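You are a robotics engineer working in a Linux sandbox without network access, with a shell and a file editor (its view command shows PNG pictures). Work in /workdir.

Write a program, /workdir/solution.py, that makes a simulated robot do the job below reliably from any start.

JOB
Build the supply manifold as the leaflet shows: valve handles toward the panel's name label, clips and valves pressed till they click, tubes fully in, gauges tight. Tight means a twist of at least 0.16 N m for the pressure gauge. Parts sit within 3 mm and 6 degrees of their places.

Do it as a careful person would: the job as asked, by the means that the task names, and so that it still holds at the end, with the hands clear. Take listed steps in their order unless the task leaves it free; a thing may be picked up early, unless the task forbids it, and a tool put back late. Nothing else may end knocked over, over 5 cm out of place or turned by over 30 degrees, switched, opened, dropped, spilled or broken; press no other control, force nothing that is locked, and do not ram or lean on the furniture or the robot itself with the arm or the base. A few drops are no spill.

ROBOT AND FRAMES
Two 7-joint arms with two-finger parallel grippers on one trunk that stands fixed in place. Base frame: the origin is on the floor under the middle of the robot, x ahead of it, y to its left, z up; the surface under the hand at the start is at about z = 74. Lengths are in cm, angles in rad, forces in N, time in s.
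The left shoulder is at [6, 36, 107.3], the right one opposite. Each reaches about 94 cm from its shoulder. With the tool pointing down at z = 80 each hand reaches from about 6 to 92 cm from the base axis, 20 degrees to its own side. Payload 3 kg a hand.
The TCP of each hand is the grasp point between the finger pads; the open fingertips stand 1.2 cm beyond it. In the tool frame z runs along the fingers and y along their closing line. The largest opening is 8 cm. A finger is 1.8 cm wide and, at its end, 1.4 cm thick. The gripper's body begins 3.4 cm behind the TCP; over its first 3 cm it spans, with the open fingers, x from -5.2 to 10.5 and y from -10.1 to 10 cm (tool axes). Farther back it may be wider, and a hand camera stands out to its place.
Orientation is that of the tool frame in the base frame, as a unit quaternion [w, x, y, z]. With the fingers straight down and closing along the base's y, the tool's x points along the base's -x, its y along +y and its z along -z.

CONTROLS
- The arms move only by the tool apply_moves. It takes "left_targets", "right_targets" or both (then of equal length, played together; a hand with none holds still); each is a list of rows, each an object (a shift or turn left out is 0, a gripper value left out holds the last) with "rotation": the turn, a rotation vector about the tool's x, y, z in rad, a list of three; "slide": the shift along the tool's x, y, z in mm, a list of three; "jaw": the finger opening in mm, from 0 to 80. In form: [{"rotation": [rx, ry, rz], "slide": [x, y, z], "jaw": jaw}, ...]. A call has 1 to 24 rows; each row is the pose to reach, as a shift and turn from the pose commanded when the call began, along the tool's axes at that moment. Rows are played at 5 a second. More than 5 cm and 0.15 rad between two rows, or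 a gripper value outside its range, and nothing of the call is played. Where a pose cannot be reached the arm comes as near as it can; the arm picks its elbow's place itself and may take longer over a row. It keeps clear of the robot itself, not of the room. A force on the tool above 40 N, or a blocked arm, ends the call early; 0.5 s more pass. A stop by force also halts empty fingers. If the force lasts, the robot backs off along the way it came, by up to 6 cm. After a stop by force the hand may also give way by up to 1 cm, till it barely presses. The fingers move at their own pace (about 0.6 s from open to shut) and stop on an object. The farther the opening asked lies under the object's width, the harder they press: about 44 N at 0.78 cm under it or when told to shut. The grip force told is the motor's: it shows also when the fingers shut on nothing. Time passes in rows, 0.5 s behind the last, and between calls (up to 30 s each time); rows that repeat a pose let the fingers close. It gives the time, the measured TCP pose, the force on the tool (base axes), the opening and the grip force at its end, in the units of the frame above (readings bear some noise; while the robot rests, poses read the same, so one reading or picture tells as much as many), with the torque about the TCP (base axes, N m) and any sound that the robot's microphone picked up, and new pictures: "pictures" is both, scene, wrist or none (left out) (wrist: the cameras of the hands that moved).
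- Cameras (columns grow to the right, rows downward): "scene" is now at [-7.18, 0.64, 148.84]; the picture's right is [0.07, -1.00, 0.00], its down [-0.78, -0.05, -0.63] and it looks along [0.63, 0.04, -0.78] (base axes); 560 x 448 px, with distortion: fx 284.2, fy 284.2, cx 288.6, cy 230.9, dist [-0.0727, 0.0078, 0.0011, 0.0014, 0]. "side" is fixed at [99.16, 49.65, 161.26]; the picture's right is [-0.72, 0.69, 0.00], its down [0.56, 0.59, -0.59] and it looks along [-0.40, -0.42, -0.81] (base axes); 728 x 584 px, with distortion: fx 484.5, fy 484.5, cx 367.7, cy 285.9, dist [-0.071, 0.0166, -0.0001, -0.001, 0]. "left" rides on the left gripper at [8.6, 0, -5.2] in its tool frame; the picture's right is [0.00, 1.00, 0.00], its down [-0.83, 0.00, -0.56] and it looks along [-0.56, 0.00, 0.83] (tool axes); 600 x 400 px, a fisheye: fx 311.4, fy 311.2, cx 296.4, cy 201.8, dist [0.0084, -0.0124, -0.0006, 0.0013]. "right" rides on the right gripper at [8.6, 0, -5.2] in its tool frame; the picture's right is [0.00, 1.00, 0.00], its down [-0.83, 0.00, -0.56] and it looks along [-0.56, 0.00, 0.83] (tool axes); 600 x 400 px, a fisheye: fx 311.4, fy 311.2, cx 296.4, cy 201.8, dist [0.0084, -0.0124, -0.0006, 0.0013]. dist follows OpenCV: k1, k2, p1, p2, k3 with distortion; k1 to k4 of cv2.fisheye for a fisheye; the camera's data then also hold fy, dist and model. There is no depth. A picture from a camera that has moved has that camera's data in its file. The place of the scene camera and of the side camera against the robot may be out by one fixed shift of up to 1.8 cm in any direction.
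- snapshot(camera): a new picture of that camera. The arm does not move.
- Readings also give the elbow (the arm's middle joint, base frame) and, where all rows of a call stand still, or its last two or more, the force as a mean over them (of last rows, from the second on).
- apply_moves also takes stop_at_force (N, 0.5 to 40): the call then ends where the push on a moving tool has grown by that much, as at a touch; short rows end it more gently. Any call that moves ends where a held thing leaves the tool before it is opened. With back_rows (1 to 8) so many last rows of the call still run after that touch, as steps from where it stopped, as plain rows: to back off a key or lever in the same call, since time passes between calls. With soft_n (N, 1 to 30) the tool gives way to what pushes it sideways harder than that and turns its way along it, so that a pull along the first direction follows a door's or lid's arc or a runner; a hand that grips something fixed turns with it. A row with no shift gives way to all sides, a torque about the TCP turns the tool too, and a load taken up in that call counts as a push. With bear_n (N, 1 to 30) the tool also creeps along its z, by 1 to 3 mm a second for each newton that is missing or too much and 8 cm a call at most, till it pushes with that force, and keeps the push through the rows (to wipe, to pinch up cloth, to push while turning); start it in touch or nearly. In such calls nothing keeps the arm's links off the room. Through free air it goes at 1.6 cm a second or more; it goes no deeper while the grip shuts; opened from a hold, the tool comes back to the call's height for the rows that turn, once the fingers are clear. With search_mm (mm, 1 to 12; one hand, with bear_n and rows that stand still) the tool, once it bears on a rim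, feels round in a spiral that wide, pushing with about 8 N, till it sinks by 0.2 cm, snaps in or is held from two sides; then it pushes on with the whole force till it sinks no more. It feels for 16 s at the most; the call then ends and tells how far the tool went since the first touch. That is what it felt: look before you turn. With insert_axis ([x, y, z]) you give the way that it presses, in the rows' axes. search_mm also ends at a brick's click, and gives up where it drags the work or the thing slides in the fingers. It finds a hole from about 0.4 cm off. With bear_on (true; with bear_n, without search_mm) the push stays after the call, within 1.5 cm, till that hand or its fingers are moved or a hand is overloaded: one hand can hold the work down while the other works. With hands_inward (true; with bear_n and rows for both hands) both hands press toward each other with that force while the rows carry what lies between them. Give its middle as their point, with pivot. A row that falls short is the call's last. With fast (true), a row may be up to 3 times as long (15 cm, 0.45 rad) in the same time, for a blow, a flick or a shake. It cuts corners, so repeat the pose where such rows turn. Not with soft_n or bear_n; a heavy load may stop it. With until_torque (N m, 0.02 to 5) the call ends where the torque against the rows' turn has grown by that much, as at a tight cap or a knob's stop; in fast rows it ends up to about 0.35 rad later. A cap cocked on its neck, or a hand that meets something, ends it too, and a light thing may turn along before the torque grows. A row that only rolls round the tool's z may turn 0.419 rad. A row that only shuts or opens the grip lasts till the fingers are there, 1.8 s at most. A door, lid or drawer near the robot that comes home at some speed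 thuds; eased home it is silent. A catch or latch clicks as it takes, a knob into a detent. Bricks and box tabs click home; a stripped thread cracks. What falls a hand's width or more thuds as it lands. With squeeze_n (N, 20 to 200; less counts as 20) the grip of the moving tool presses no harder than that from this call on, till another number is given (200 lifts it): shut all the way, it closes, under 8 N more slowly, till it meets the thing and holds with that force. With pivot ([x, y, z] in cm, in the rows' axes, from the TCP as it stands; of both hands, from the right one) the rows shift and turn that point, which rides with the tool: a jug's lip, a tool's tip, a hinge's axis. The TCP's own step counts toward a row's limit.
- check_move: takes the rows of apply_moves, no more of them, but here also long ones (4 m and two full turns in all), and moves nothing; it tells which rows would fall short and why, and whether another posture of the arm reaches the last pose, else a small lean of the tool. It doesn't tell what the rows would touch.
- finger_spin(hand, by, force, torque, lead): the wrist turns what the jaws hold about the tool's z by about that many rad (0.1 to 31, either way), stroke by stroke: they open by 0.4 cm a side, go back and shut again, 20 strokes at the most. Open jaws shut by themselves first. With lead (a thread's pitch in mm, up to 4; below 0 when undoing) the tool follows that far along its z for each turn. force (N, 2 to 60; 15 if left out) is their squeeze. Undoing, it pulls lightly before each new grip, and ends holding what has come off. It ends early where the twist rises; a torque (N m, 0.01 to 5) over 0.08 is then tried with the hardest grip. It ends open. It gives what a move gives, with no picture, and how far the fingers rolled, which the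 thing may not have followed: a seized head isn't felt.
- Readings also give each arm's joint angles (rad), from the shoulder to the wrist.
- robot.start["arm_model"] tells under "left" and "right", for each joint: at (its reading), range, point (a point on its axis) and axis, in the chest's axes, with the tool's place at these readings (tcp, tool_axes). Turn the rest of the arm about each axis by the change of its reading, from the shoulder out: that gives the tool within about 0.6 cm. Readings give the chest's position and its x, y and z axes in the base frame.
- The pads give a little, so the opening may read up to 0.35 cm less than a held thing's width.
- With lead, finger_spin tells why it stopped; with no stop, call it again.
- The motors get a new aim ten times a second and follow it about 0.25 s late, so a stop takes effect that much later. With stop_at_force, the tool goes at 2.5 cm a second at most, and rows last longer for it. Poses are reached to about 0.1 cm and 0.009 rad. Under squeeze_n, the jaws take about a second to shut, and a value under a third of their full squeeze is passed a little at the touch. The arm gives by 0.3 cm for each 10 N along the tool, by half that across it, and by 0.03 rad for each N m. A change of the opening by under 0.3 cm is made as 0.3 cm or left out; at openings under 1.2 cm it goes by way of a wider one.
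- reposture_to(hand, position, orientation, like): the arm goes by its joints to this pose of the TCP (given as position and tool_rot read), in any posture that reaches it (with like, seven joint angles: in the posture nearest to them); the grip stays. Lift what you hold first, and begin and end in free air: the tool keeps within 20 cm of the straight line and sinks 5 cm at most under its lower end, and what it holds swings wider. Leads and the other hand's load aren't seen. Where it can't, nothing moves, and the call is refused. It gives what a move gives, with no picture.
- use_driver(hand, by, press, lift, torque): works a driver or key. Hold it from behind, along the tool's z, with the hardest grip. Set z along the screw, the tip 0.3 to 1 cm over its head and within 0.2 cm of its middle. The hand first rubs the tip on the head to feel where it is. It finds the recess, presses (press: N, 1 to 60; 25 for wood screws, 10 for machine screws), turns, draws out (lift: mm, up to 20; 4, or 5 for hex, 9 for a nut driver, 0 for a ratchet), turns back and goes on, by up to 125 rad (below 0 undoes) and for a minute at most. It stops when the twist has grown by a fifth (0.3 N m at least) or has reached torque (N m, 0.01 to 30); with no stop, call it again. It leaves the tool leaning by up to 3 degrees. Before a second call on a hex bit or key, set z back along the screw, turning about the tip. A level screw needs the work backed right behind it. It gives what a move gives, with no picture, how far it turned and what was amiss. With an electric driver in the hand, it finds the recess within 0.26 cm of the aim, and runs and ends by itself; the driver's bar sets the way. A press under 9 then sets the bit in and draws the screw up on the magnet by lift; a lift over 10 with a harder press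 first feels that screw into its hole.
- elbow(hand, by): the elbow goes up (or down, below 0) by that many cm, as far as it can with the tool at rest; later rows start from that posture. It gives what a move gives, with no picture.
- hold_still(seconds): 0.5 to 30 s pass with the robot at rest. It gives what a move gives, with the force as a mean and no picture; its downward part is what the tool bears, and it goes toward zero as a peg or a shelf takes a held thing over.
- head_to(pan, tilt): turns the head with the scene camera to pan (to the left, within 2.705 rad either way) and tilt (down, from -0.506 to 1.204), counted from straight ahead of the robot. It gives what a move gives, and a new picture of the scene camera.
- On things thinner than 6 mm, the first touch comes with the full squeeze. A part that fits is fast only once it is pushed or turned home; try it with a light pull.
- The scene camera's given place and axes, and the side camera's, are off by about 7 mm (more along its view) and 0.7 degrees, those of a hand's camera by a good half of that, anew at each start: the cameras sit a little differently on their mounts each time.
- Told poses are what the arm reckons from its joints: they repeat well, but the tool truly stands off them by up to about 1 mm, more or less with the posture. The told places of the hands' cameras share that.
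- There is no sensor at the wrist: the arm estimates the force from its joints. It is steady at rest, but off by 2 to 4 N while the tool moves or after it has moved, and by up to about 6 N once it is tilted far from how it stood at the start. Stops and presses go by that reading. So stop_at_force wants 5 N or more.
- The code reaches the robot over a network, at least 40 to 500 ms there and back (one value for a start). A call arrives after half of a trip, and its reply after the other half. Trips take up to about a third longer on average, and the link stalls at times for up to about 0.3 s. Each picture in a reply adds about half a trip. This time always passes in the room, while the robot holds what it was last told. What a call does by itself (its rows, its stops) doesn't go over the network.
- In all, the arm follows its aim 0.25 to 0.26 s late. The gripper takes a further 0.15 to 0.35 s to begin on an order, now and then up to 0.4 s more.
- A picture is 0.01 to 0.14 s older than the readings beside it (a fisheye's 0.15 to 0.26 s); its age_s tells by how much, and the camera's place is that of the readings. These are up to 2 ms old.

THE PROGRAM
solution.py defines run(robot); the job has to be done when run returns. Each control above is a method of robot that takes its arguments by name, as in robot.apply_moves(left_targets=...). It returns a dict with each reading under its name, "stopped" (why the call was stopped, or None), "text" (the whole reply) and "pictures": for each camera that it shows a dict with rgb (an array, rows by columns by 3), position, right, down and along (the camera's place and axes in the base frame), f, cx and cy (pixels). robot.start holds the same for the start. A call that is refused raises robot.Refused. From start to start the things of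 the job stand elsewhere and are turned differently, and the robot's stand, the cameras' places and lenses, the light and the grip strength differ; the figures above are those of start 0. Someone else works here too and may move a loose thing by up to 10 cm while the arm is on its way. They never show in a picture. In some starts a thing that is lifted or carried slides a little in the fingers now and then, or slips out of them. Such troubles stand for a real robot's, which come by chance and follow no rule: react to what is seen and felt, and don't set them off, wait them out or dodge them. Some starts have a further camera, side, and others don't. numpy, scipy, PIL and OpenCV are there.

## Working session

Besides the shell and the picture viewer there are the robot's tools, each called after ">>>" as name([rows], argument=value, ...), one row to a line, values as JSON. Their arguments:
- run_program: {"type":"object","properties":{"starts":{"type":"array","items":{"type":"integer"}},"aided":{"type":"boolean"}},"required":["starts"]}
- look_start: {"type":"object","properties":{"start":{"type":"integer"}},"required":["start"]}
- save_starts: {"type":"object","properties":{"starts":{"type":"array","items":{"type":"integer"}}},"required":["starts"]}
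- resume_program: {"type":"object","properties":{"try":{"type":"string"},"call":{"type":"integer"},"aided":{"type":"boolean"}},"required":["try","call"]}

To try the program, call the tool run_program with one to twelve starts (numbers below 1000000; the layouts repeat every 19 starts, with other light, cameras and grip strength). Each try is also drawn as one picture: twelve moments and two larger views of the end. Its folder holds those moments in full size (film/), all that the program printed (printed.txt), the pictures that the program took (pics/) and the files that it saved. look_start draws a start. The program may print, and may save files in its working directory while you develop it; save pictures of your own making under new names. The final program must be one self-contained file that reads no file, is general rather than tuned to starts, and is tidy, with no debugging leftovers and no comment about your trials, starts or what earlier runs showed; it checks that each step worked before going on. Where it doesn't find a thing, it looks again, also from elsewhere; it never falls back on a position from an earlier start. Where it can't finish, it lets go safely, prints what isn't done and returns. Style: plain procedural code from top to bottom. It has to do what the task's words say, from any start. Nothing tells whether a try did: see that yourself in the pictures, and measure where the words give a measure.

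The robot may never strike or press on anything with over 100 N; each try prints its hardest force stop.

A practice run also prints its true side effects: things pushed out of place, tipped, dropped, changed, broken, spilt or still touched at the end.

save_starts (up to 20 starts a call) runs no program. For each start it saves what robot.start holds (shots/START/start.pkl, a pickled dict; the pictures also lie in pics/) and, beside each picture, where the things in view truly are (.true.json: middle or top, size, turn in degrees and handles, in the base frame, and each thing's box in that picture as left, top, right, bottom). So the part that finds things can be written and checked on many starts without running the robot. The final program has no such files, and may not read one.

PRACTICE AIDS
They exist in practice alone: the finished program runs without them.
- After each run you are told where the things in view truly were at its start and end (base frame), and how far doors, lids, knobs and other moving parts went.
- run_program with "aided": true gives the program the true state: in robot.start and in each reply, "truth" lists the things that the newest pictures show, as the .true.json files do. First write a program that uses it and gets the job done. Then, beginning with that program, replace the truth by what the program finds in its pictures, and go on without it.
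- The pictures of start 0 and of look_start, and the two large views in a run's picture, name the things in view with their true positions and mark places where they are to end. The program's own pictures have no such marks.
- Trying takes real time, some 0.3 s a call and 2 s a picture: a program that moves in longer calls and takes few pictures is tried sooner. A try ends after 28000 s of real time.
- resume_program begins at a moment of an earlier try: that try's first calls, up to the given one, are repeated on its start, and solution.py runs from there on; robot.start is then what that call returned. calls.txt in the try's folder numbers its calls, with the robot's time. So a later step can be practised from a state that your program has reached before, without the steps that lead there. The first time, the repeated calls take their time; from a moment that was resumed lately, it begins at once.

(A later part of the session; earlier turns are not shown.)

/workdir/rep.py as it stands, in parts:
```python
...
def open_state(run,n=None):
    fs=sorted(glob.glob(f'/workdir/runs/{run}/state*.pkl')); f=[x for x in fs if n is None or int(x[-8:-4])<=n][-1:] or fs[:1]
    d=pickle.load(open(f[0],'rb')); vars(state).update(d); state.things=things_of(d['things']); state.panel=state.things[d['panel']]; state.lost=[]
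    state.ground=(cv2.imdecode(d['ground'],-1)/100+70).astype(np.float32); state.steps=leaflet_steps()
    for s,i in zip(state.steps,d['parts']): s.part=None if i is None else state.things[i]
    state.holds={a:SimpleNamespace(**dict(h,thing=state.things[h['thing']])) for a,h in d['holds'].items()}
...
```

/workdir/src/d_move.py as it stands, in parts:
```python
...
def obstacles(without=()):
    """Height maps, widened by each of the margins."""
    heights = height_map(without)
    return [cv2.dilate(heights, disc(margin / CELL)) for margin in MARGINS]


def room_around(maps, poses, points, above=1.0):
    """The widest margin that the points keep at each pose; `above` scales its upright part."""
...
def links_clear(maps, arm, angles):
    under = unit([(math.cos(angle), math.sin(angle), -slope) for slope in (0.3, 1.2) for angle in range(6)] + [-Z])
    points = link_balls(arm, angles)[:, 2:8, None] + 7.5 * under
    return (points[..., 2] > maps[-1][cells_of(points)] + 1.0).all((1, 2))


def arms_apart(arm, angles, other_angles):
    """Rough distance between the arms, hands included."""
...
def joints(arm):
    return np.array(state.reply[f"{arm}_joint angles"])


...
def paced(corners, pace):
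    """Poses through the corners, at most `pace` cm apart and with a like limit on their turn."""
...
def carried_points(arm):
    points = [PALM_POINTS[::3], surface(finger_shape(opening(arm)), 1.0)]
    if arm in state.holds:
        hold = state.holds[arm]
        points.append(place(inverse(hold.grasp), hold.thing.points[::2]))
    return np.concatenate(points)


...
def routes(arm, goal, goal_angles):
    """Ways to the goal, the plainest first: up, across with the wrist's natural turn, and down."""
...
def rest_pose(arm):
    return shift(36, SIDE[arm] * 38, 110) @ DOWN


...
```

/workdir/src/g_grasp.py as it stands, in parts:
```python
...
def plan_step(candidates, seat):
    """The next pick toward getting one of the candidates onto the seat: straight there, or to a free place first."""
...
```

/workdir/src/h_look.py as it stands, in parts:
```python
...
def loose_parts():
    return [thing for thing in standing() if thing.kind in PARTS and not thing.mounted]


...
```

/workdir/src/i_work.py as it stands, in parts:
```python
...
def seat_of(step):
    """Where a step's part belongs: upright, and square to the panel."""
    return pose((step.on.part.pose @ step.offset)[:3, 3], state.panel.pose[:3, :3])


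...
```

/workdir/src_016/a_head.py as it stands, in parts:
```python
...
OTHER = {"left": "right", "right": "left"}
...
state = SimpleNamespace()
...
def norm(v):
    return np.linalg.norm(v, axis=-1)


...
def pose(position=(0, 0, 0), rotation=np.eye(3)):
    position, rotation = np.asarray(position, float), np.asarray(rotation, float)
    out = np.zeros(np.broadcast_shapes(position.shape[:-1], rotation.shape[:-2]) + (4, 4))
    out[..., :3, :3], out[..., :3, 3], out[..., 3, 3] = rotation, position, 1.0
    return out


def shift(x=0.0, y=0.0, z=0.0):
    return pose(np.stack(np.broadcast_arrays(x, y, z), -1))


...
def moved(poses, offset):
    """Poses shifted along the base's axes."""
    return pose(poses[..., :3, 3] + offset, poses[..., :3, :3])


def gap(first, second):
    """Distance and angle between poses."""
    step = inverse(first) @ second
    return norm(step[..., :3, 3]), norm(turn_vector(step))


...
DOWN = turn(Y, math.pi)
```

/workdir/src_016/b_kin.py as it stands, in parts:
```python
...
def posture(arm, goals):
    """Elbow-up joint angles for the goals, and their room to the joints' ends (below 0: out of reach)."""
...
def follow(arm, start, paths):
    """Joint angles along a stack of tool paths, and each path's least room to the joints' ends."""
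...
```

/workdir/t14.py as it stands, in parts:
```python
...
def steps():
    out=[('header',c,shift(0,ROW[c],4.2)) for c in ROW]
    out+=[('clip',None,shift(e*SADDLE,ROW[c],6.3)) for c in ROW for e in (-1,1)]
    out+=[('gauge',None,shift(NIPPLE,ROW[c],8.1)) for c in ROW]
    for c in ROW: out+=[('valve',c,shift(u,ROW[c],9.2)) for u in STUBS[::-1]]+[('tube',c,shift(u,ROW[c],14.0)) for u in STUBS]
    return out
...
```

```bash
cd /workdir; export OMP_NUM_THREADS=1 OPENBLAS_NUM_THREADS=1; cat > t24.py <<'EOF'
from rep import *
def set_tool(a,T,ang=None,op=4.0):
    x,y,z,w=Rotation.from_matrix(T[:3,:3]).as_quat(); state.reply[a+'_position']=T[:3,3]; state.reply[a+'_tool_rot']=[w,x,y,z]
    state.reply[a+'_joint angles']=posture(a,T[None])[0][0] if ang is None else ang; state.reply[a+'_opening']=op
def why(arm,goal,maps):
    angles, room = posture(arm, goal[None]); print('goal',np.round(goal[:3,3],1),np.round(angles,2),room)
    paths = routes(arm, goal, angles[0])
    trails, rooms = follow(arm, joints(arm), paths)
    points, other = carried_points(arm), joints(OTHER[arm])[None]
    for path,trail,r in zip(paths,trails,rooms):
        fine = paced(path, 1.2)
        kept, apart = room_around(maps, fine, points), arms_apart(arm, trail, other)
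        lifting = np.minimum(norm(fine[:, :2, 3] - path[0, :2, 3]) + gap(fine, path[0])[1] * 10,norm(fine[:, :2, 3] - path[-1, :2, 3]) + gap(fine, path[-1])[1] * 10)
        print(round(r,2),np.round(trail[-1],2),(kept >= np.minimum(lifting - 0.2, 2.0)).all(),links_clear(maps, arm, trail).all(),round(apart.min(),1),round(apart[-1],1))
if __name__=='__main__':
  for run,n in (('018_start192',189),('018_start208',241)):
    open_state(run,n); state.reply={}
    set_tool('left',rest_pose('left')); set_tool('right',shift(52,-22,110)@DOWN)
    step=state.steps[5]
    p=plan_step([t for t in loose_parts() if t.kind=='clip'],seat_of(step))
    above=p.thing.pose@p.grasp@shift(z=-4)
    for g in (moved(above,10*Z),above): why(p.arm,g,obstacles())
EOF
python3 t24.py
```

```text
goal [ 36.4 -34.9  90.2] [[ 0.03 -0.46  0.    3.08  0.4   0.41  0.21]] [-0.0461358]
-0.05 [ 0.15 -0.46 -0.17  3.09  0.22  0.4   0.33] True True 38.6 53.7
-0.05 [ 0.15 -0.46 -0.17  3.09  0.22  0.4   0.33] True True 38.6 53.7
-0.06 [ 0.16 -0.47 -0.18  3.09  0.21  0.39  0.33] True True 38.6 53.7
-0.06 [ 0.16 -0.47 -0.2   3.09  0.2   0.39  0.34] True True 38.6 53.7
-0.06 [ 0.16 -0.47 -0.2   3.09  0.2   0.39  0.34] True True 38.6 53.7
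-0.06 [ 0.16 -0.47 -0.2   3.09  0.2   0.39  0.34] True True 38.6 53.7
-0.06 [ 0.17 -0.47 -0.2   3.09  0.19  0.39  0.35] True True 38.6 53.7
-0.05 [ 0.13 -0.46 -0.14  3.09  0.26  0.4   0.3 ] True True 38.6 53.7
-0.05 [ 0.13 -0.46 -0.14  3.09  0.26  0.4   0.3 ] True True 38.6 53.7
-0.06 [ 0.17 -0.47 -0.21  3.09  0.18  0.39  0.35] True True 38.6 53.7
-0.06 [ 0.17 -0.47 -0.21  3.09  0.19  0.39  0.35] True True 38.6 53.7
-0.05 [ 0.14 -0.46 -0.16  3.09  0.23  0.4   0.32] True True 38.6 53.7
-0.06 [ 0.16 -0.47 -0.18  3.09  0.21  0.39  0.33] True True 38.6 53.7
-0.06 [ 0.17 -0.47 -0.21  3.09  0.18  0.39  0.35] True True 38.6 53.7
-0.06 [ 0.17 -0.47 -0.2   3.09  0.19  0.39  0.35] True True 38.6 53.7
-0.06 [ 0.18 -0.47 -0.22  3.09  0.17  0.39  0.36] True True 38.6 53.7
-0.06 [ 0.18 -0.47 -0.22  3.09  0.17  0.39  0.36] True True 38.6 53.7
-0.06 [ 0.17 -0.47 -0.21  3.09  0.18  0.39  0.36] True True 38.6 53.7
goal [ 36.4 -34.9  80.2] [[ 0.24  0.09  0.    2.88  1.5   0.13 -0.71]] [0.157227]
0.11 [ 0.53  0.1  -0.29  2.88  1.51  0.15 -0.72] False True 38.6 49.0
-0.05 [ 0.62  0.1  -0.37  2.88  1.52  0.16 -0.72] True True 38.6 48.9
-1.0 [ 0.72  0.11 -0.48  2.88  1.52  0.17 -0.72] True True 38.6 48.8
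-0.08 [ 1.01  0.13 -0.75  2.88  1.54  0.21 -0.72] True True 38.6 48.6
0.16 [ 0.32  0.09 -0.09  2.88  1.5   0.13 -0.71] False True 38.6 49.1
-0.09 [ 0.77  0.11 -0.52  2.88  1.53  0.18 -0.72] True True 38.6 48.8
-1.0 [ 0.83  0.12 -0.57  2.86  1.61  0.19 -0.79] True True 38.6 48.3
-1.0 [ 0.82  0.11 -0.57  2.88  1.53  0.18 -0.72] True True 38.6 48.8
-0.04 [ 0.54  0.1  -0.29  2.88  1.51  0.15 -0.72] True True 38.6 49.0
-1.0 [ 0.87  0.08 -0.57  2.89  1.61  0.11 -0.77] True True 38.6 47.8
-1.0 [ 0.9   0.13 -0.64  2.85  1.65  0.2  -0.82] True True 38.6 48.1
-1.0 [ 0.68  0.1  -0.43  2.88  1.52  0.17 -0.72] True True 38.6 48.8
-1.0 [ 0.8   0.12 -0.54  2.86  1.6   0.18 -0.78] True True 38.6 48.4
-1.0 [ 0.9   0.08 -0.6   2.89  1.6   0.11 -0.75] True True 38.6 47.9
-1.0 [ 0.86  0.08 -0.56  2.88  1.62  0.12 -0.77] True True 38.6 47.8
-1.0 [ 0.24  0.01 -0.08  3.02  0.87 -0.03 -0.18] True True 38.6 52.1
-1.0 [ 0.25  0.01 -0.1   3.03  0.82 -0.04 -0.14] True True 38.6 52.3
-1.0 [ 0.24  0.01 -0.08  3.02  0.88 -0.03 -0.18] True True 38.6 52.0
goal [39.4 30.  89.5] [[ 1.17  0.71  0.    1.55 -0.71  0.78  1.63]] [0.44672448]
0.35 [ 0.94  0.74  0.3   1.53 -0.93  0.88  1.73] True True 0.6 0.6
0.35 [ 0.94  0.74  0.3   1.53 -0.93  0.88  1.73] True True 0.6 0.6
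0.32 [ 0.84  0.77  0.44  1.52 -1.03  0.93  1.76] True True 0.4 0.4
0.32 [ 0.84  0.77  0.44  1.52 -1.03  0.93  1.76] True True 0.4 0.4
0.35 [ 0.93  0.74  0.31  1.53 -0.94  0.88  1.73] True True -0.9 0.6
0.39 [ 1.04  0.72  0.17  1.54 -0.84  0.83  1.69] True True -0.1 0.9
0.39 [ 1.04  0.72  0.17  1.54 -0.84  0.83  1.69] True True -0.1 0.9
0.32 [ 0.84  0.77  0.44  1.52 -1.04  0.93  1.76] True True -1.1 0.4
0.39 [ 1.03  0.72  0.18  1.54 -0.85  0.83  1.69] True True -1.1 0.8
0.34 [ 0.92  0.74  0.33  1.53 -0.95  0.89  1.73] True True -3.8 0.6
0.31 [ 0.83  0.77  0.45  1.52 -1.04  0.94  1.76] True True -3.8 0.4
0.38 [ 1.02  0.72  0.2   1.54 -0.86  0.84  1.7 ] True True -3.9 0.8
0.34 [ 0.91  0.75  0.34  1.53 -0.96  0.89  1.74] True True -9.1 0.6
0.31 [ 0.82  0.78  0.47  1.52 -1.05  0.94  1.77] True True -9.1 0.4
0.38 [ 1.01  0.73  0.21  1.54 -0.87  0.85  1.7 ] True True -9.1 0.8
0.34 [ 0.9   0.75  0.36  1.53 -0.98  0.9   1.74] True True -10.9 0.5
0.31 [ 0.81  0.78  0.48  1.52 -1.06  0.95  1.77] True True -11.0 0.3
0.37 [ 0.99  0.73  0.23  1.53 -0.88  0.85  1.71] True True -9.8 0.7
goal [39.4 30.  79.5] [[ 1.16  0.9   0.    1.49 -0.8   0.68  1.75]] [0.3291847]
0.25 [ 0.99  0.92  0.22  1.47 -1.01  0.77  1.83] True True 6.7 7.4
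0.2 [ 0.9   0.94  0.36  1.46 -1.12  0.84  1.86] True True 7.1 7.1
0.29 [ 1.09  0.9   0.1   1.48 -0.89  0.72  1.79] False True 3.9 7.6
0.24 [ 0.97  0.92  0.25  1.47 -1.03  0.78  1.83] True True 1.4 7.3
0.21 [ 0.88  0.95  0.37  1.46 -1.14  0.84  1.87] True True 1.2 7.1
0.24 [ 0.96  0.92  0.26  1.46 -1.04  0.79  1.84] True True -0.9 7.3
0.28 [ 1.07  0.91  0.13  1.48 -0.92  0.73  1.8 ] True True 0.4 7.6
0.21 [ 0.88  0.95  0.38  1.46 -1.15  0.85  1.87] True True -1.1 7.1
0.28 [ 1.05  0.91  0.14  1.47 -0.94  0.74  1.8 ] True True -1.2 7.5
0.24 [ 0.95  0.93  0.27  1.46 -1.05  0.8   1.84] True True -3.8 7.3
0.21 [ 0.87  0.95  0.39  1.46 -1.15  0.85  1.87] True True -3.8 7.1
0.27 [ 1.04  0.91  0.16  1.47 -0.95  0.74  1.81] True True -3.9 7.5
0.23 [ 0.95  0.93  0.29  1.46 -1.06  0.8   1.85] True True -9.1 7.2
0.2 [ 0.86  0.95  0.4   1.46 -1.16  0.86  1.87] True True -9.1 7.1
0.27 [ 1.03  0.91  0.17  1.47 -0.96  0.75  1.81] True True -9.1 7.5
0.23 [ 0.93  0.93  0.3   1.46 -1.08  0.81  1.85] True True -10.9 7.2
0.2 [ 0.85  0.96  0.42  1.45 -1.17  0.86  1.88] True True -11.0 7.0
0.26 [ 1.02  0.91  0.18  1.47 -0.97  0.76  1.82] True True -9.6 7.4
```

```bash
cd /workdir; grep -n '!! \|out of reach\|blocked\|40 N' runs/018_start197/log.txt | cut -c1-420 | head -30;  echo; grep -n '!! \|out of reach\|blocked\|40 N\|finge\|tighten' runs/018_start200/log.txt | cut -c1-520 | head -60
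```

```text
863:!! pick: a valve is no longer where it was
864:!! advance: a valve is no longer where it was
890:!! pick: a valve is no longer where it was
891:!! advance: a valve is no longer where it was
917:!! pick: a valve is no longer where it was
918:!! advance: a valve is no longer where it was
1207:  #747 1616.6 apply r 9r [  71.  249. -167.] 0.53 j-1  -> p=[52.29, -22.34, 99.75] F=[0.1, -0.6, -2.5] M=[0.01, 0.09, -0.04] o=1.56 g=37.8 | right hand out of reach, approached as far as the arm can: row 8 (row 8: the arm would meet the other arm; short by 0.5 cm and 0.0 rad)
1208:  #748 1617.6 apply r 2r [ 2.9  3.4 -2.5] 0.01 j-1  -> p=[52.27, -22.27, 99.75] F=[0.2, -0.1, -1.8] M=[-0.04, 0.13, -0.06] o=1.56 g=38.3 | right hand out of reach, approached as far as the arm can: row 1 (row 1: the arm would meet the other arm; short by 0.5 cm and 0.017 rad)
1209:  #749 1618.8 apply r 4r [   2.9    2.7 -102.5] 0.01 j-1  -> p=[52.27, -22.28, 99.75] F=[0.2, -0.1, -1.8] M=[-0.05, 0.13, -0.07] o=1.56 g=38.3 | right hand out of reach, approached as far as the arm can: row 1 (row 1: the arm would meet the other arm; short by 3.4 cm and 0.0 rad)
1210:!! travel: the right hand did not get to its aim (it fell short)
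1211:!! line_up: the right hand did not get to its aim (it fell short)
1212:  #750 1620.0 apply r 7r [  0.1   0.  -30. ] 0.0 j-1  -> p=[52.28, -22.3, 99.85] F=[0.2, 0.3, -2.2] M=[-0.16, 0.12, -0.01] o=1.56 g=37.9 | right hand out of reach, approached as far as the arm can: row 1 (row 1: the arm would meet the other arm; short by 0.4 cm and 0.0 rad)
1213:!! mount: the right hand did not get to its aim (it fell short)
1214:!! advance: the right hand did not get to its aim (it fell short)
1217:  #752 1623.3 apply r 2r [ 2.8  2.9 -1.6] 0.01 j-1  -> p=[52.28, -22.3, 99.84] F=[0.3, 0.3, -2.2] M=[-0.15, 0.11, -0.01] o=1.56 g=38.4 | right hand out of reach, approached as far as the arm can: row 1 (row 1: the arm would meet the other arm; short by 0.4 cm and 0.017 rad)
1218:  #753 1624.4 apply r 2r [ 2.8  3.  -1.6] 0.01 j-1  -> p=[52.28, -22.3, 99.84] F=[0.3, 0.3, -2.2] M=[-0.15, 0.11, 0.01] o=1.56 g=38.7 | right hand out of reach, approached as far as the arm can: row 1 (row 1: the arm would meet the other arm; short by 0.4 cm and 0.017 rad)
1219:  #754 1625.6 apply r 4r [   3.     3.  -101.6] 0.01 j-1  -> p=[52.28, -22.3, 99.84] F=[0.3, 0.3, -2.3] M=[-0.16, 0.12, -0.01] o=1.56 g=38.4 | right hand out of reach, approached as far as the arm can: row 1 (row 1: the arm would meet the other arm; short by 3.4 cm and 0.0 rad)
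1220:!! travel: the right hand did not get to its aim (it fell short)
1221:!! line_up: the right hand did not get to its aim (it fell short)
1222:  #755 1626.6 apply r 7r [  0.1   0.  -30. ] 0.0 j-1  -> p=[52.28, -22.3, 99.84] F=[0.3, 0.3, -2.2] M=[-0.16, 0.12, -0.01] o=1.56 g=38.0 | right hand out of reach, approached as far as the arm can: row 1 (row 1: the arm would meet the other arm; short by 0.5 cm and 0.0 rad)
1223:!! mount: the right hand did not get to its aim (it fell short)
1224:!! advance: the right hand did not get to its aim (it fell short)
1227:  #757 1630.3 apply r 2r [ 2.8  3.  -1.6] 0.01 j-1  -> p=[52.28, -22.29, 99.84] F=[0.3, 0.3, -2.3] M=[-0.16, 0.11, 0.0] o=1.56 g=38.0 | right hand out of reach, approached as far as the arm can: row 1 (row 1: the arm would meet the other arm; short by 0.4 cm and 0.017 rad)
1228:  #758 1631.3 apply r 2r [ 2.8  2.9 -1.6] 0.01 j-1  -> p=[52.28, -22.29, 99.84] F=[0.3, 0.3, -2.3] M=[-0.16, 0.11, -0.01] o=1.56 g=37.7 | right hand out of reach, approached as far as the arm can: row 1 (row 1: the arm would meet the other arm; short by 0.4 cm and 0.017 rad)
1229:  #759 1632.6 apply r 4r [   3.     2.9 -101.6] 0.01 j-1  -> p=[52.28, -22.3, 99.84] F=[0.3, 0.3, -2.3] M=[-0.15, 0.11, -0.02] o=1.56 g=37.8 | right hand out of reach, approached as far as the arm can: row 1 (row 1: the arm would meet the other arm; short by 3.4 cm and 0.0 rad)
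1230:!! travel: the right hand did not get to its aim (it fell short)
1231:!! set_down: the right hand did not get to its aim (it fell short)
1232:!! get_rid_of_load: the right hand did not get to its aim (it fell short)
1233:!! advance: the right hand did not get to its aim (it fell short)
1236:  #761 1636.4 apply r 2r [ 2.8  2.9 -1.6] 0.01 j-1  -> p=[52.28, -22.3, 99.84] F=[0.3, 0.3, -2.3] M=[-0.16, 0.12, -0.01] o=1.56 g=38.0 | right hand out of reach, approached as far as the arm can: row 1 (row 1: the arm would meet the other arm; short by 0.4 cm and 0.017 rad)

359:!! travel: no clear way for the left hand
360:!! travel: no clear way for the left hand
363:!! travel: no clear way for the left hand
441:  #270 509.6 finge l  {'by': 31, 'force': 15, 'torque': 0.3, 'lead': 1.5} -> p=[47.89, -2.28, 83.85] F=[1.33, 0.64, -1.01] M=[-0.02, 0.18, 0.1] o=6.37 g=0.0 | fingers rolled: 16.755 / strokes: 6
442:  #271 561.0 finge l  {'by': 31, 'force': 15, 'torque': 0.3, 'lead': 1.5} -> p=[47.96, -2.33, 83.65] F=[0.78, -0.82, -0.95] M=[0.05, -0.05, -0.03] o=6.31 g=0.0 | fingers rolled: 8.151 / strokes: 5 / stopped: the twist at the wrist rose to the torque asked for
443:tighten: (True, 'the twist at the wrist rose to the torque asked for')
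510:  #311 704.0 finge l  {'by': 31, 'force': 15, 'torque': 0.3, 'lead': 1.5} -> p=[48.85, 6.53, 83.69] F=[1.24, -0.52, -0.25] M=[0.07, 0.07, -0.05] o=6.4 g=0.1 | fingers rolled: 20.769 / strokes: 7
511:  #312 743.2 finge l  {'by': 31, 'force': 15, 'torque': 0.3, 'lead': 1.5} -> p=[48.86, 6.55, 83.61] F=[1.38, -0.06, -0.59] M=[-0.02, 0.09, -0.06] o=6.38 g=0.2 | fingers rolled: 4.102 / strokes: 4 / stopped: the twist at the wrist rose to the torque asked for
512:tighten: (True, 'the twist at the wrist rose to the torque asked for')
649:  #398 890.5 apply r 2r [0.5 0.  3.6] 0.0 j-1  -> p=[58.92, -3.53, 85.5] F=[-1.7, 0.6, 1.3] M=[-0.05, -0.37, 0.18] o=2.53 g=42.9 | heard: snap / stops so far: 1, the hardest at 40 N / stopped in row 2 (right hand): the force on the tool passed its limit at 40 N (the readings are from after the stop); the commanded pose is now the measured one
650:!! press: the right hand was stopped (stopped in row 2 (right hand): the force on the tool passed its limit at 40 N (the readings are from after the stop); the commanded pose is now the measured one)
651:!! push_in: the right hand was stopped (stopped in row 2 (right hand): the force on the tool passed its limit at 40 N (the readings are from after the stop); the commanded pose is now the measured one)
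652:  #399 892.5 apply r 7r [  0.7   0.2 -30. ] 0.0 j-1  -> p=[58.96, -3.59, 88.44] F=[-1.4, 0.1, -1.2] M=[-0.12, -0.18, 0.01] o=2.53 g=42.7 | heard: pop / stops so far: 1, the hardest at 40 N
653:!! mount: the right hand was stopped (stopped in row 2 (right hand): the force on the tool passed its limit at 40 N (the readings are from after the stop); the commanded pose is now the measured one)
654:!! advance: the right hand was stopped (stopped in row 2 (right hand): the force on the tool passed its limit at 40 N (the readings are from after the stop); the commanded pose is now the measured one)
655:  #400 894.1 apply r 5r [0. 0. 0.] 0.0 j0.0  -> p=[58.95, -3.58, 88.43] F=[-1.48, 0.09, -1.06] M=[-0.13, -0.2, 0.0] o=2.53 g=43.2 | stops so far: 1, the hardest at 40 N
657:  #401 895.2 apply r 2r [  1.4   0.2 -19. ] 0.01 j-1  -> p=[58.84, -3.52, 90.39] F=[-1.5, 0.2, -1.1] M=[-0.05, -0.29, 0.03] o=2.53 g=43.0 | stops so far: 1, the hardest at 40 N
662:  #403 897.5 apply r 7r [-0.8 -0.8 26. ] 0.03 j-1 {'stop_at_force': 9} -> p=[58.87, -3.62, 87.73] F=[-0.3, 0.2, 0.4] M=[0.01, -0.21, 0.12] o=2.53 g=43.2 | stops so far: 1, the hardest at 40 N
667:  #405 898.8 apply r 2r [-0.1  0.5 -0.6] 0.01 j-1 {'stop_at_force': 9} -> p=[58.86, -3.63, 87.82] F=[-0.7, -0.3, -0.1] M=[0.06, -0.22, 0.07] o=2.53 g=42.9 | stops so far: 1, the hardest at 40 N
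673:  #407 901.4 apply r 8r [-0.3 -0.1 24. ] 0.0 j-1 {'stop_at_force': 8} -> p=[58.91, -3.59, 86.02] F=[-1.5, 0.1, 0.8] M=[-0.04, -0.22, 0.03] o=2.53 g=43.5 | stops so far: 1, the hardest at 40 N / stopped in row 8 (right hand): the force on the tool changed by as much as was asked; the commanded pose now lies on the row's line, as far along as the tool got
674:  #408 902.4 apply r 2r [0.  0.1 3.6] 0.0 j-1  -> p=[58.92, -3.59, 86.02] F=[-3.4, -1.4, 7.2] M=[-0.1, -0.14, 0.05] o=2.53 g=42.6 | stops so far: 1, the hardest at 40 N
675:  #409 903.4 apply r 2r [0.4 0.1 3.6] 0.0 j-1  -> p=[58.9, -3.57, 85.93] F=[-3.3, -2.2, 12.9] M=[-0.13, -0.22, 0.07] o=2.53 g=42.4 | stops so far: 1, the hardest at 40 N
676:  #410 904.5 apply r 2r [0.4 0.  3.6] 0.0 j-1  -> p=[58.9, -3.57, 85.82] F=[-4.4, -1.9, 17.8] M=[-0.09, -0.19, 0.1] o=2.53 g=43.4 | stops so far: 1, the hardest at 40 N
677:  #411 905.5 apply r 2r [0.6 0.1 3.6] 0.0 j-1  -> p=[58.89, -3.59, 85.47] F=[-2.9, -2.1, 17.6] M=[-0.07, -0.24, 0.1] o=2.53 g=43.5 | heard: snap / stops so far: 1, the hardest at 40 N
679:  #412 906.5 apply r 2r [ 0.4 -0.  -6.8] 0.0 j-1  -> p=[58.86, -3.61, 85.47] F=[1.8, 0.9, 3.8] M=[0.03, -0.37, 0.1] o=2.53 g=43.0 | stops so far: 1, the hardest at 40 N
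680:  #413 907.5 apply r 2r [-0.3 -0.1 -1.5] 0.0 j-1  -> p=[58.86, -3.61, 85.47] F=[0.5, 1.3, 2.2] M=[0.02, -0.36, 0.1] o=2.53 g=42.5 | stops so far: 1, the hardest at 40 N
683:  #415 909.5 apply r 5r [0. 0. 0.] 0.0 j35.0  -> p=[58.74, -3.69, 85.43] F=[-0.94, 0.21, 1.04] M=[0.02, -0.13, 0.12] o=3.53 g=0.1 | stops so far: 1, the hardest at 40 N
684:  #416 911.6 apply r 7r [  0.   0. -50.] 0.0 j-1  -> p=[58.84, -3.63, 90.47] F=[-1.9, -0.3, -1.2] M=[-0.01, -0.19, 0.05] o=3.53 g=0.1 | stops so far: 1, the hardest at 40 N
691:  #418 923.2 apply l 8r [-168.1 -108.3  167.2] 0.71 j25.0  -> p=[52.77, 27.2, 93.42] F=[0.6, 0.2, -1.5] M=[0.05, 0.02, 0.07] o=2.51 g=0.0 | stops so far: 1, the hardest at 40 N
694:  #420 925.0 apply l 4r [ -1.1  -0.3 100.7] 0.0 j25.0  -> p=[52.83, 27.09, 83.28] F=[1.5, 0.3, -1.2] M=[-0.01, 0.22, -0.01] o=2.51 g=0.0 | stops so far: 1, the hardest at 40 N
697:  #422 928.4 apply l 9r [-0.2  0.5 39.3] 0.01 j-1 {'stop_at_force': 9} -> p=[52.98, 26.97, 79.36] F=[0.4, 1.2, -0.5] M=[0.03, 0.14, -0.01] o=2.51 g=0.2 | stops so far: 1, the hardest at 40 N
698:  #423 930.4 apply l 5r [0. 0. 0.] 0.0 j0.0  -> p=[52.93, 27.02, 79.37] F=[0.78, 0.71, -0.76] M=[0.07, 0.14, -0.02] o=1.58 g=42.8 | stops so far: 1, the hardest at 40 N
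699:  #424 932.0 apply l 5r [0. 0. 0.] 0.0 j0.0  -> p=[52.93, 27.02, 79.37] F=[0.78, 0.71, -0.74] M=[0.08, 0.15, -0.02] o=1.58 g=43.0 | stops so far: 1, the hardest at 40 N
700:  #425 934.5 apply l 8r [ -0.1   0.  -40. ] 0.0 j-1 {'stop_at_force': 14.2} -> p=[52.93, 27.01, 83.32] F=[0.8, -0.1, -1.5] M=[0.09, 0.02, 0.0] o=1.58 g=43.1 | stops so far: 1, the hardest at 40 N
704:  #427 937.8 apply l 12r [154.  117.6   7.9] 1.31 j-1  -> p=[48.95, 46.0, 82.52] F=[1.7, 0.2, -0.1] M=[0.0, 0.04, 0.07] o=1.58 g=42.8 | stops so far: 1, the hardest at 40 N
707:  #429 939.6 apply l 5r [ 0.1  1.  30.6] 0.01 j-1  -> p=[48.97, 45.94, 79.49] F=[0.4, -0.3, -0.4] M=[0.15, 0.07, -0.02] o=1.58 g=42.9 | stops so far: 1, the hardest at 40 N
708:  #430 941.2 apply l 5r [ 0.5  0.5 10.8] 0.01 j-1 {'stop_at_force': 7} -> p=[49.02, 46.0, 78.48] F=[0.7, 0.0, 3.7] M=[0.13, 0.15, -0.01] o=1.58 g=43.1 | stops so far: 1, the hardest at 40 N
709:  #431 943.2 apply l 5r [0. 0. 0.] 0.0 j25.0  -> p=[49.06, 46.0, 78.37] F=[1.03, -0.77, 1.73] M=[0.25, 0.05, -0.01] o=2.49 g=0.1 | stops so far: 1, the hardest at 40 N
710:  #432 945.0 apply l 6r [  0.   0. -40.] 0.0 j-1  -> p=[49.04, 45.9, 82.39] F=[0.7, -0.8, -1.4] M=[0.27, 0.04, -0.02] o=2.49 g=0.0 | stops so far: 1, the hardest at 40 N
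716:  #434 950.4 apply l 19r [-23.1  75.1 -66.8] 2.07 j68.0  -> p=[54.8, 40.5, 89.04] F=[1.2, -0.4, -0.1] M=[0.11, 0.12, -0.03] o=6.82 g=0.1 | stops so far: 1, the hardest at 40 N
717:  #435 954.6 apply l 18r [-58.1 -59.8   4.5] 2.11 j68.0  -> p=[60.85, 34.79, 90.13] F=[1.4, 1.4, -0.1] M=[-0.1, 0.2, -0.26] o=6.82 g=0.0 | stops so far: 1, the hardest at 40 N
720:  #437 956.2 apply l 4r [-48.1   0.2  84.3] 0.2 j68.0  -> p=[61.17, 34.41, 80.44] F=[0.4, -0.5, 0.1] M=[0.11, 0.01, -0.02] o=6.82 g=0.1 | stops so far: 1, the hardest at 40 N
723:  #439 960.1 apply l 15r [ 0.1  0.2 38.9] 0.19 j-1 {'stop_at_force': 9} -> p=[61.89, 33.19, 76.82] F=[1.8, 0.8, 0.5] M=[0.08, 0.13, -0.11] o=6.82 g=0.1 | stops so far: 1, the hardest at 40 N
724:  #440 962.1 apply l 5r [0. 0. 0.] 0.0 j0.0  -> p=[61.88, 33.19, 76.82] F=[1.73, 0.74, 0.52] M=[0.07, 0.13, -0.12] o=5.89 g=42.7 | stops so far: 1, the hardest at 40 N
725:  #441 963.7 apply l 5r [0. 0. 0.] 0.0 j0.0  -> p=[61.88, 33.19, 76.82] F=[1.76, 0.71, 0.51] M=[0.08, 0.12, -0.11] o=5.89 g=42.9 | stops so far: 1, the hardest at 40 N
726:  #442 966.2 apply l 8r [ 21.2   0.4 -33.9] 0.0 j-1 {'stop_at_force': 16.4} -> p=[61.9, 33.13, 80.85] F=[2.4, 0.2, -0.8] M=[0.09, 0.25, -0.12] o=5.89 g=43.4 | stops so far: 1, the hardest at 40 N
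731:  #444 970.0 apply r 13r [ 391.1 -138.4 -190.8] 0.64 j-1  -> p=[36.11, -37.99, 110.05] F=[-1.2, -0.1, -0.4] M=[-0.02, -0.07, 0.02] o=3.53 g=0.0 | stops so far: 1, the hardest at 40 N
732:  #445 973.1 apply l 12r [141.2  53.1 -33.5] 1.05 j-1  -> p=[63.17, 21.85, 91.19] F=[2.9, 0.0, -2.2] M=[-0.08, 0.37, -0.28] o=5.89 g=43.2 | stops so far: 1, the hardest at 40 N
733:  #446 975.9 apply l 11r [ 84.8 -59.7  65.4] 1.23 j-1  -> p=[64.52, 10.05, 94.4] F=[3.8, 0.4, -3.7] M=[-0.34, 0.25, -0.27] o=5.89 g=43.2 | stops so far: 1, the hardest at 40 N
734:  #447 979.6 apply r 15r [-254.   388.6   75.4] 1.37 j35.0  -> p=[61.32, 0.86, 102.38] F=[-3.0, -1.8, 0.1] M=[-0.21, -0.24, -0.22] o=3.53 g=0.0 | stops so far: 1, the hardest at 40 N
735:  #448 980.6 apply r 2r [-2.3  0.7 -0.9] 0.0 j35.0  -> p=[61.32, 0.97, 102.65] F=[-3.1, -1.9, -0.6] M=[-0.13, -0.24, -0.21] o=3.53 g=0.1 | stops so far: 1, the hardest at 40 N
736:  #449 982.4 apply r 6r [ 0.5  0.2 49.7] 0.0 j-1  -> p=[62.7, 4.59, 99.45] F=[-2.8, -2.9, 0.3] M=[-0.13, -0.25, -0.2] o=3.53 g=0.1 | stops so far: 1, the hardest at 40 N
740:  #452 985.8 apply r 12r [ 0.2  3.5 50.1] 0.01 j-1 {'stop_at_force': 9} -> p=[63.75, 8.34, 96.31] F=[-2.6, -2.6, 1.5] M=[-0.28, -0.11, -0.07] o=3.53 g=0.0 | stops so far: 1, the hardest at 40 N
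741:  #453 987.9 apply r 5r [0. 0. 0.] 0.0 j0.0  -> p=[63.77, 8.33, 96.31] F=[-2.33, -2.63, 1.53] M=[-0.28, -0.09, -0.05] o=2.53 g=42.7 | stops so far: 1, the hardest at 40 N
742:  #454 989.5 apply r 5r [0. 0. 0.] 0.0 j0.0  -> p=[63.77, 8.33, 96.32] F=[-2.2, -2.7, 1.56] M=[-0.28, -0.09, -0.09] o=2.53 g=43.2 | stops so far: 1, the hardest at 40 N
743:  #455 991.5 apply l 5r [0. 0. 0.] 0.0 j68.0  -> p=[64.49, 10.04, 94.39] F=[4.92, 0.69, -2.18] M=[-0.24, 0.28, -0.45] o=6.9 g=0.0 | stops so far: 1, the hardest at 40 N
744:  #456 994.5 apply l 12r [  -0.    0. -100.] 0.0 j-1  -> p=[66.35, 19.22, 98.04] F=[3.1, -0.8, -1.8] M=[-0.13, 0.23, -0.29] o=6.9 g=0.2 | stops so far: 1, the hardest at 40 N
747:  #458 998.2 apply l 14r [ 334.5  -70.5 -157.5] 1.22 j-1  -> p=[36.01, 38.0, 110.1] F=[0.4, 0.4, -1.2] M=[0.1, 0.04, -0.06] o=6.9 g=0.1 | stops so far: 1, the hardest at 40 N
749:  #459 1001.1 apply r 11r [111.8 -66.4 -54.2] 1.19 j-1  -> p=[64.42, -4.62, 90.59] F=[-1.8, -1.1, -1.6] M=[0.14, -0.3, -0.17] o=2.53 g=43.1 | stops so far: 1, the hardest at 40 N
754:  #461 1003.2 apply r 6r [12.7  0.2 21.4] 0.01 j-1 {'stop_at_force': 9} -> p=[64.41, -4.54, 88.09] F=[-2.0, -0.7, 0.7] M=[0.0, -0.38, 0.07] o=2.53 g=42.7 | stops so far: 1, the hardest at 40 N
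```

```bash
cd /workdir; cl(){ sed 's/stops so far: [0-9]*, the hardest at [0-9]* N//' | cut -c1-${1:-300}; }; sed -n 640,649p runs/018_start200/log.txt | cl; echo; n=$(grep -n -m1 'blocked' runs/018_start200/log.txt | cut -d: -f1); sed -n $((n-12)),$((n+8))p runs/018_start200/log.txt | cl 400; echo; sed -n 1196,1207p runs/018_start197/log.txt | cl
```

```text
  #393 look right pic 394
fit_panel: sup 0.91/88 moved [-0.02  0.09  0.01] r[ 0. -0.  0.]
astray: h0.74/85 | [0. 0. 0.] r[ 0.2 -0.  -0. ]
fit_held: valve sup 0.76 moved in tool [ 0.03 -0.05 -0.02] r[ 0.  -0.   0.3] now [58.77 -3.61 85.59] r[  0.1  -0.1 172.7] T[err [ 0.07 -0.03  0.01] dyaw -0 tilt 0/2 z 85.6]
line_up: DONE
  #394 886.1 apply r 8r [-0.7 -0.2 23.9] 0.0 j-1 {'stop_at_force': 8} -> p=[58.92, -3.54, 85.99] F=[-1.1, 0.8, 0.3] M=[-0.07, -0.47, 0.22] o=2.53 g=43.1 | stopped in row 8 (right hand): the force on the tool changed by as much as was asked; the commanded pose now lies on the row's line, as far along
  #395 887.2 apply r 2r [-0.3  0.1  3.6] 0.0 j-1  -> p=[58.91, -3.54, 85.99] F=[-1.7, -0.3, 6.4] M=[-0.07, -0.45, 0.21] o=2.53 g=42.5 | 
  #396 888.2 apply r 2r [-0.1  0.   3.6] 0.0 j-1  -> p=[58.91, -3.53, 85.95] F=[-3.5, -1.4, 12.6] M=[-0.15, -0.34, 0.26] o=2.53 g=43.4 | 
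  #397 889.2 apply r 2r [0.2 0.  3.6] 0.0 j-1  -> p=[58.94, -3.52, 85.9] F=[-4.9, -2.8, 18.4] M=[-0.13, -0.31, 0.19] o=2.53 g=43.2 | 
  #398 890.5 apply r 2r [0.5 0.  3.6] 0.0 j-1  -> p=[58.92, -3.53, 85.5] F=[-1.7, 0.6, 1.3] M=[-0.05, -0.37, 0.18] o=2.53 g=42.9 | heard: snap /  / stopped in row 2 (right hand): the force on the tool passed its limit at 40 N (the readings are from after the stop); the commanded pose is now the meas

fit_panel: sup 0.90/135 moved [ 0.01  0.02 -0.  ] r[ 0. -0. -0.]
sits_on_seat: True sup 0.88/54 off [ 0.05  0.01 -0.05] r[-1.5  0.8  0.2] T[err [-0.05  0.1  -0.04] dyaw -3 tilt 2/0 z 88.0] panel T[err [-0.09  0.03  0.01] dyaw 0 tilt 0/0 z 77.4]
mount: DONE tube off seat [0. 0. 0.] r[0. 0. 0.] in panel [ 2.33  4.94 13.95] r[0. 0. 0.] t=1060.3
== checkpoint 503
plan_step: 1.5s cost 0.9 tube at [49.06 46.18 77.74] r[ -0.  -0. -56.] left w1.58 grasp [-0.  -0.   0.7] r[ 46.6 173.9  -0. ] lean 0 way None mounting True goal [58.67 -3.57 88.03] r[  0.   -0.  173.1]
  #504 1066.0 apply l 16r [ 367.4 -326.6   17.8] 0.71 j25.0  -> p=[49.29, 46.23, 92.43] F=[1.4, 0.4, 0.9] M=[0.12, 0.16, 0.06] o=2.49 g=0.0 | 
  #505 1067.0 apply l 2r [-0.3 -2.3 -0.1] 0.01 j25.0  -> p=[49.07, 46.19, 92.44] F=[2.2, -0.8, 0.0] M=[0.24, 0.23, 0.0] o=2.49 g=0.1 | 
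  #506 look left pic 507
astray: t0.53/47 | [-0.06 -0.05  0.01] r[ 0. -0.  0.]
  #507 1070.3 apply l 12r [-0.5 -0.5 99.9] 0.0 j25.0  -> p=[48.95, 46.06, 82.44] F=[1.3, -0.1, 0.0] M=[0.13, 0.13, -0.06] o=2.49 g=0.1 | 
  #508 look left pic 509
astray: t0.72/73 t0.84/6 | [ 0.01 -0.01  0.  ] r[-0.   0.1 -0. ]
  #509 1074.0 apply l 9r [ 0.8  0.3 39.9] 0.01 j-1 {'stop_at_force': 9} -> p=[48.87, 46.48, 78.92] F=[1.5, 0.8, -1.2] M=[-0.05, 0.2, -0.01] o=2.49 g=0.1 | the left forearm leant on something, up to 70 N / hardest press of base, trunk or arm so far: 62 N /  / stopped in row 9 (left hand): the arm was blocked (forearm on something outside); the commanded pose is now the measured one
  #510 1075.6 apply l 5r [0. 0. 0.] 0.0 j25.0  -> p=[48.9, 46.36, 78.92] F=[1.8, 0.86, -0.02] M=[-0.07, 0.24, -0.02] o=2.49 g=0.0 | hardest press of base, trunk or arm so far: 62 N / 
  #511 1077.6 apply l 7r [ -0.   0. -50.] 0.0 j-1  -> p=[48.84, 46.36, 83.89] F=[1.1, 0.5, -0.8] M=[0.11, 0.02, -0.08] o=2.49 g=0.0 | hardest press of base, trunk or arm so far: 62 N / 
!! pick: the left hand did not get to its aim (stopped in row 9 (left hand): the arm was blocked (forearm on something outside); the commanded pose is now the measured one)
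!! advance: the left hand did not get to its aim (stopped in row 9 (left hand): the arm was blocked (forearm on something outside); the commanded pose is now the measured one)
  #512 1080.7 apply l 12r [-28.7 -20.7 -79.7] 1.22 j-1  -> p=[47.14, 43.28, 91.85] F=[1.2, 0.3, -0.5] M=[0.05, -0.03, 0.01] o=2.49 g=0.1 | hardest press of base, trunk or arm so far: 62 N / 
  #513 1083.7 apply l 12r [ 22.4 -35.6 -38.5] 1.34 j-1  -> p=[45.02, 39.94, 96.03] F=[0.6, 0.8, -0.6] M=[-0.01, 0.03, 0.01] o=2.49 g=0.0 | hardest press of base, trunk or arm so far: 62 N / 
  #514 look left pic 515
  #515 1087.0 apply l 12r [-33.8  61.7  -1.4] 1.0 j-1  -> p=[41.62, 46.07, 95.98] F=[1.4, -1.1, -0.2] M=[0.18, 0.07, 0.04] o=2.49 g=0.0 | hardest press of base, trunk or arm so far: 62 N / 

astray: t0.68/53 t0.85/48 | [-0.03  0.02  0.01] r[-0.1  0.2 -0. ]
  #740 1603.1 apply r 4r [  1.1   0.7 100. ] 0.01 j25.0  -> p=[70.54, -40.02, 83.29] F=[0.0, 0.5, -0.6] M=[-0.13, -0.04, 0.06] o=2.52 g=0.1 | 
  #741 look right pic 742
astray: t0.73/78 t0.91/74 | [0.06 0.07 0.  ] r[-0.2  0.  -0. ]
  #742 1606.4 apply r 9r [-1.6  0.1 39.4] 0.01 j-1 {'stop_at_force': 9} -> p=[70.76, -39.96, 79.43] F=[-0.6, -1.0, -0.3] M=[0.16, -0.08, 0.01] o=2.52 g=0.0 | 
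  #743 1608.7 apply r 5r [0. 0. 0.] 0.0 j0.0  -> p=[70.76, -39.95, 79.43] F=[-0.59, -0.99, -0.24] M=[0.17, -0.08, 0.02] o=1.56 g=37.9 | 
  #744 1610.5 apply r 5r [0. 0. 0.] 0.0 j0.0  -> p=[70.76, -39.95, 79.43] F=[-0.6, -1.01, -0.23] M=[0.16, -0.09, 0.01] o=1.56 g=38.1 | 
  #745 1613.2 apply r 8r [  0.   -0.2 -40. ] 0.0 j-1 {'stop_at_force': 14.2} -> p=[70.77, -39.92, 83.39] F=[0.4, -0.4, -1.1] M=[0.08, -0.15, -0.08] o=1.56 g=37.6 | 
  #746 look right pic 747
fit_held: tube sup 0.91 moved in tool [0.09 0.02 0.1 ] r[ 0.  -0.4  0. ] now [ 70.68 -39.95  82.59] r[  0.   -0.4 -14.5] T[err [-0.1   0.    0.01] dyaw 71 tilt 0/0 z 82.6]
pick: DONE
  #747 1616.6 apply r 9r [  71.  249. -167.] 0.53 j-1  -> p=[52.29, -22.34, 99.75] F=[0.1, -0.6, -2.5] M=[0.01, 0.09, -0.04] o=1.56 g=37.8 | right hand out of reach, approached as far as the arm can: row 8 (row 8: the arm would meet the other arm; short by 0.5 cm and 0.0 rad)
```

```bash
cd /workdir; sed -n 850,935p runs/018_start197/log.txt | grep -v '^  #.*apply' | cut -c1-420
```

```text
  #529 look right pic 530
fit_panel: sup 0.82/185 moved [ 0.    0.01 -0.01] r[ 0.  0. -0.]
sits_on_seat: True sup 0.96/52 off [ 0.09 -0.06 -0.11] r[-0.2 -2.3  0.4] T[err [-0.08 -0.11 -0.07] dyaw -62 tilt 2/0 z 88.0] panel T[err [-0.02 -0.    0.  ] dyaw 0 tilt 0/0 z 77.4]
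mount: DONE tube off seat [0. 0. 0.] r[0. 0. 0.] in panel [-2.88  5.01 13.98] r[0. 0. 0.] t=1219.3
== checkpoint 529
plan_step: 0.9s cost 1.6 tube at [56.99 32.   78.65] r[ 0.1 -0.  39.9] left w1.58 grasp [ 0.18 -0.    2.18] r[-178.5   -0.    23.5] lean 15 way None mounting True goal [76.58 -4.21 87.97] r[ -0.   -0.  -87.7]
  #531 look left pic 532
astray: t0.84/47 t0.73/11 t0.74/4 t0.85/10 v0.30/14 v0.59/5 v0.70/14 | [ 0.02  0.05 -0.  ] r[-0.1  0.  -0. ]
  #533 look left pic 534
astray: t0.96/71 t0.67/11 t0.00/0 t0.80/10 v0.21/14 v0.00/0 v0.77/12 | [-0.   -0.02  0.  ] r[ 0.  -0.1 -0. ] GONE [('valve', array([ 64.1, -46.5,  77.8]))]
!! pick: a valve is no longer where it was
!! advance: a valve is no longer where it was
  #535 look right pic 536
  #537 look right pic 538
  #539 look right pic 540
  #541 look right pic 542
  #543 look right pic 544
  #546 look right pic 547
fit_panel: sup 0.85/766 moved [-0.08  0.08  0.01] r[-0.  0. -0.]
astray: t0.20/0 t0.88/210 t0.89/194 t0.77/190 v0.69/351 v0.71/299 | [ 0.02 -0.    0.  ] r[-0.1  0.  -0. ] [ 0.   -0.   -0.02] r[0.  0.1 0. ] [ 0.02 -0.01 -0.01] r[0. 0. 0.] [-0.   -0.01  0.  ] r[0.  0.1 0. ] [ 0.   -0.01 -0.05] r[-0.5 -0.4  0.5] [-0.01  0.01 -0.04] r[-0.4 -0.3  0. ]
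astray: v0.82/314 | [-0.01 -0.    0.08] r[0.1 0.1 0. ]
search: lacking {}
== checkpoint 546
plan_step: 0.9s cost 1.6 tube at [57.03 32.03 78.65] r[-0.  -0.  39.9] left w1.58 grasp [ 0.18 -0.    0.68] r[-178.5   -0.    23.5] lean 15 way None mounting True goal [76.66 -4.14 87.99] r[  0.    0.  -87.7]
  #548 look left pic 549
astray: t0.83/50 t0.73/11 t0.68/3 t0.79/10 v0.64/4 v0.71/13 v0.26/14 | [ 0.1   0.06 -0.01] r[-0.   0.1 -0. ]
  #550 look left pic 551
astray: t0.91/74 t0.70/9 t0.00/0 t0.78/8 v0.00/0 v0.73/12 v0.17/13 | [-0.11 -0.06  0.  ] r[-0.  -0.1  0. ] GONE [('valve', array([ 64.1, -46.5,  77.8]))]
!! pick: a valve is no longer where it was
!! advance: a valve is no longer where it was
  #552 look right pic 553
  #554 look right pic 555
  #556 look right pic 557
  #558 look right pic 559
  #560 look right pic 561
  #563 look right pic 564
fit_panel: sup 0.83/761 moved [-0.  0. -0.] r[0. 0. 0.]
astray: t0.27/0 t0.86/209 t0.89/194 t0.76/190 v0.68/349 v0.71/297 | [ 0.01 -0.    0.01] r[ 0. -0.  0.] [ 0.   -0.01 -0.  ] r[ 0. -0. -0.] [-0.   -0.01  0.  ] r[-0.   0.1  0. ] [-0. -0.  0.] r[ 0. -0.  0.] [ 0. -0. -0.] r[ 0.  -0.   0.1] [ 0.   -0.01  0.01] r[-0.3  0.3 -0. ]
astray: v0.82/315 | [-0.01 -0.01  0.08] r[0.  0.1 0.1]
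search: lacking {}
== checkpoint 563
plan_step: 1.0s cost 1.6 tube at [57.02 32.02 78.65] r[-0.  -0.  39.9] left w1.58 grasp [ 0.18 -0.    0.68] r[-178.5   -0.    23.5] lean 15 way None mounting True goal [76.66 -4.13 87.98] r[  0.    0.  -87.7]
  #565 look left pic 566
astray: t0.81/50 t0.63/11 t0.60/3 t0.80/10 v0.64/4 v0.71/13 v0.28/14 | [ 0.02  0.02 -0.  ] r[ 0.   0.1 -0. ]
  #567 look left pic 568
astray: t0.89/74 t0.66/9 t0.00/0 t0.76/8 v0.00/0 v0.75/12 v0.17/14 | [-0.05  0.01 -0.01] r[-0.1 -0.1  0. ] GONE [('valve', array([ 64.1, -46.5,  77.8]))]
!! pick: a valve is no longer where it was
!! advance: a valve is no longer where it was
  #569 look right pic 570
  #571 look right pic 572
  #573 look right pic 574
  #575 look right pic 576
  #577 look right pic 578
  #580 look right pic 581
fit_panel: sup 0.83/761 moved [ 0.   -0.02 -0.  ] r[-0.  0.  0.]
astray: t0.12/0 t0.86/209 t0.89/195 t0.79/191 v0.70/351 v0.72/295 | [ 0.01 -0.    0.01] r[ 0. -0.  0.] [-0.  0.  0.] r[0. 0. 0.] [-0.01  0.   -0.  ] r[-0. -0. -0.] [-0. -0. -0.] r[0. 0. 0.] [-0.01  0.01  0.01] r[ 0. -0. -0.] [ 0.01  0.   -0.01] r[-0.  -0.2 -0.1]
astray: v0.83/315 | [-0.01  0.01  0.08] r[0.3 0.2 0.2]
search: lacking {}
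```

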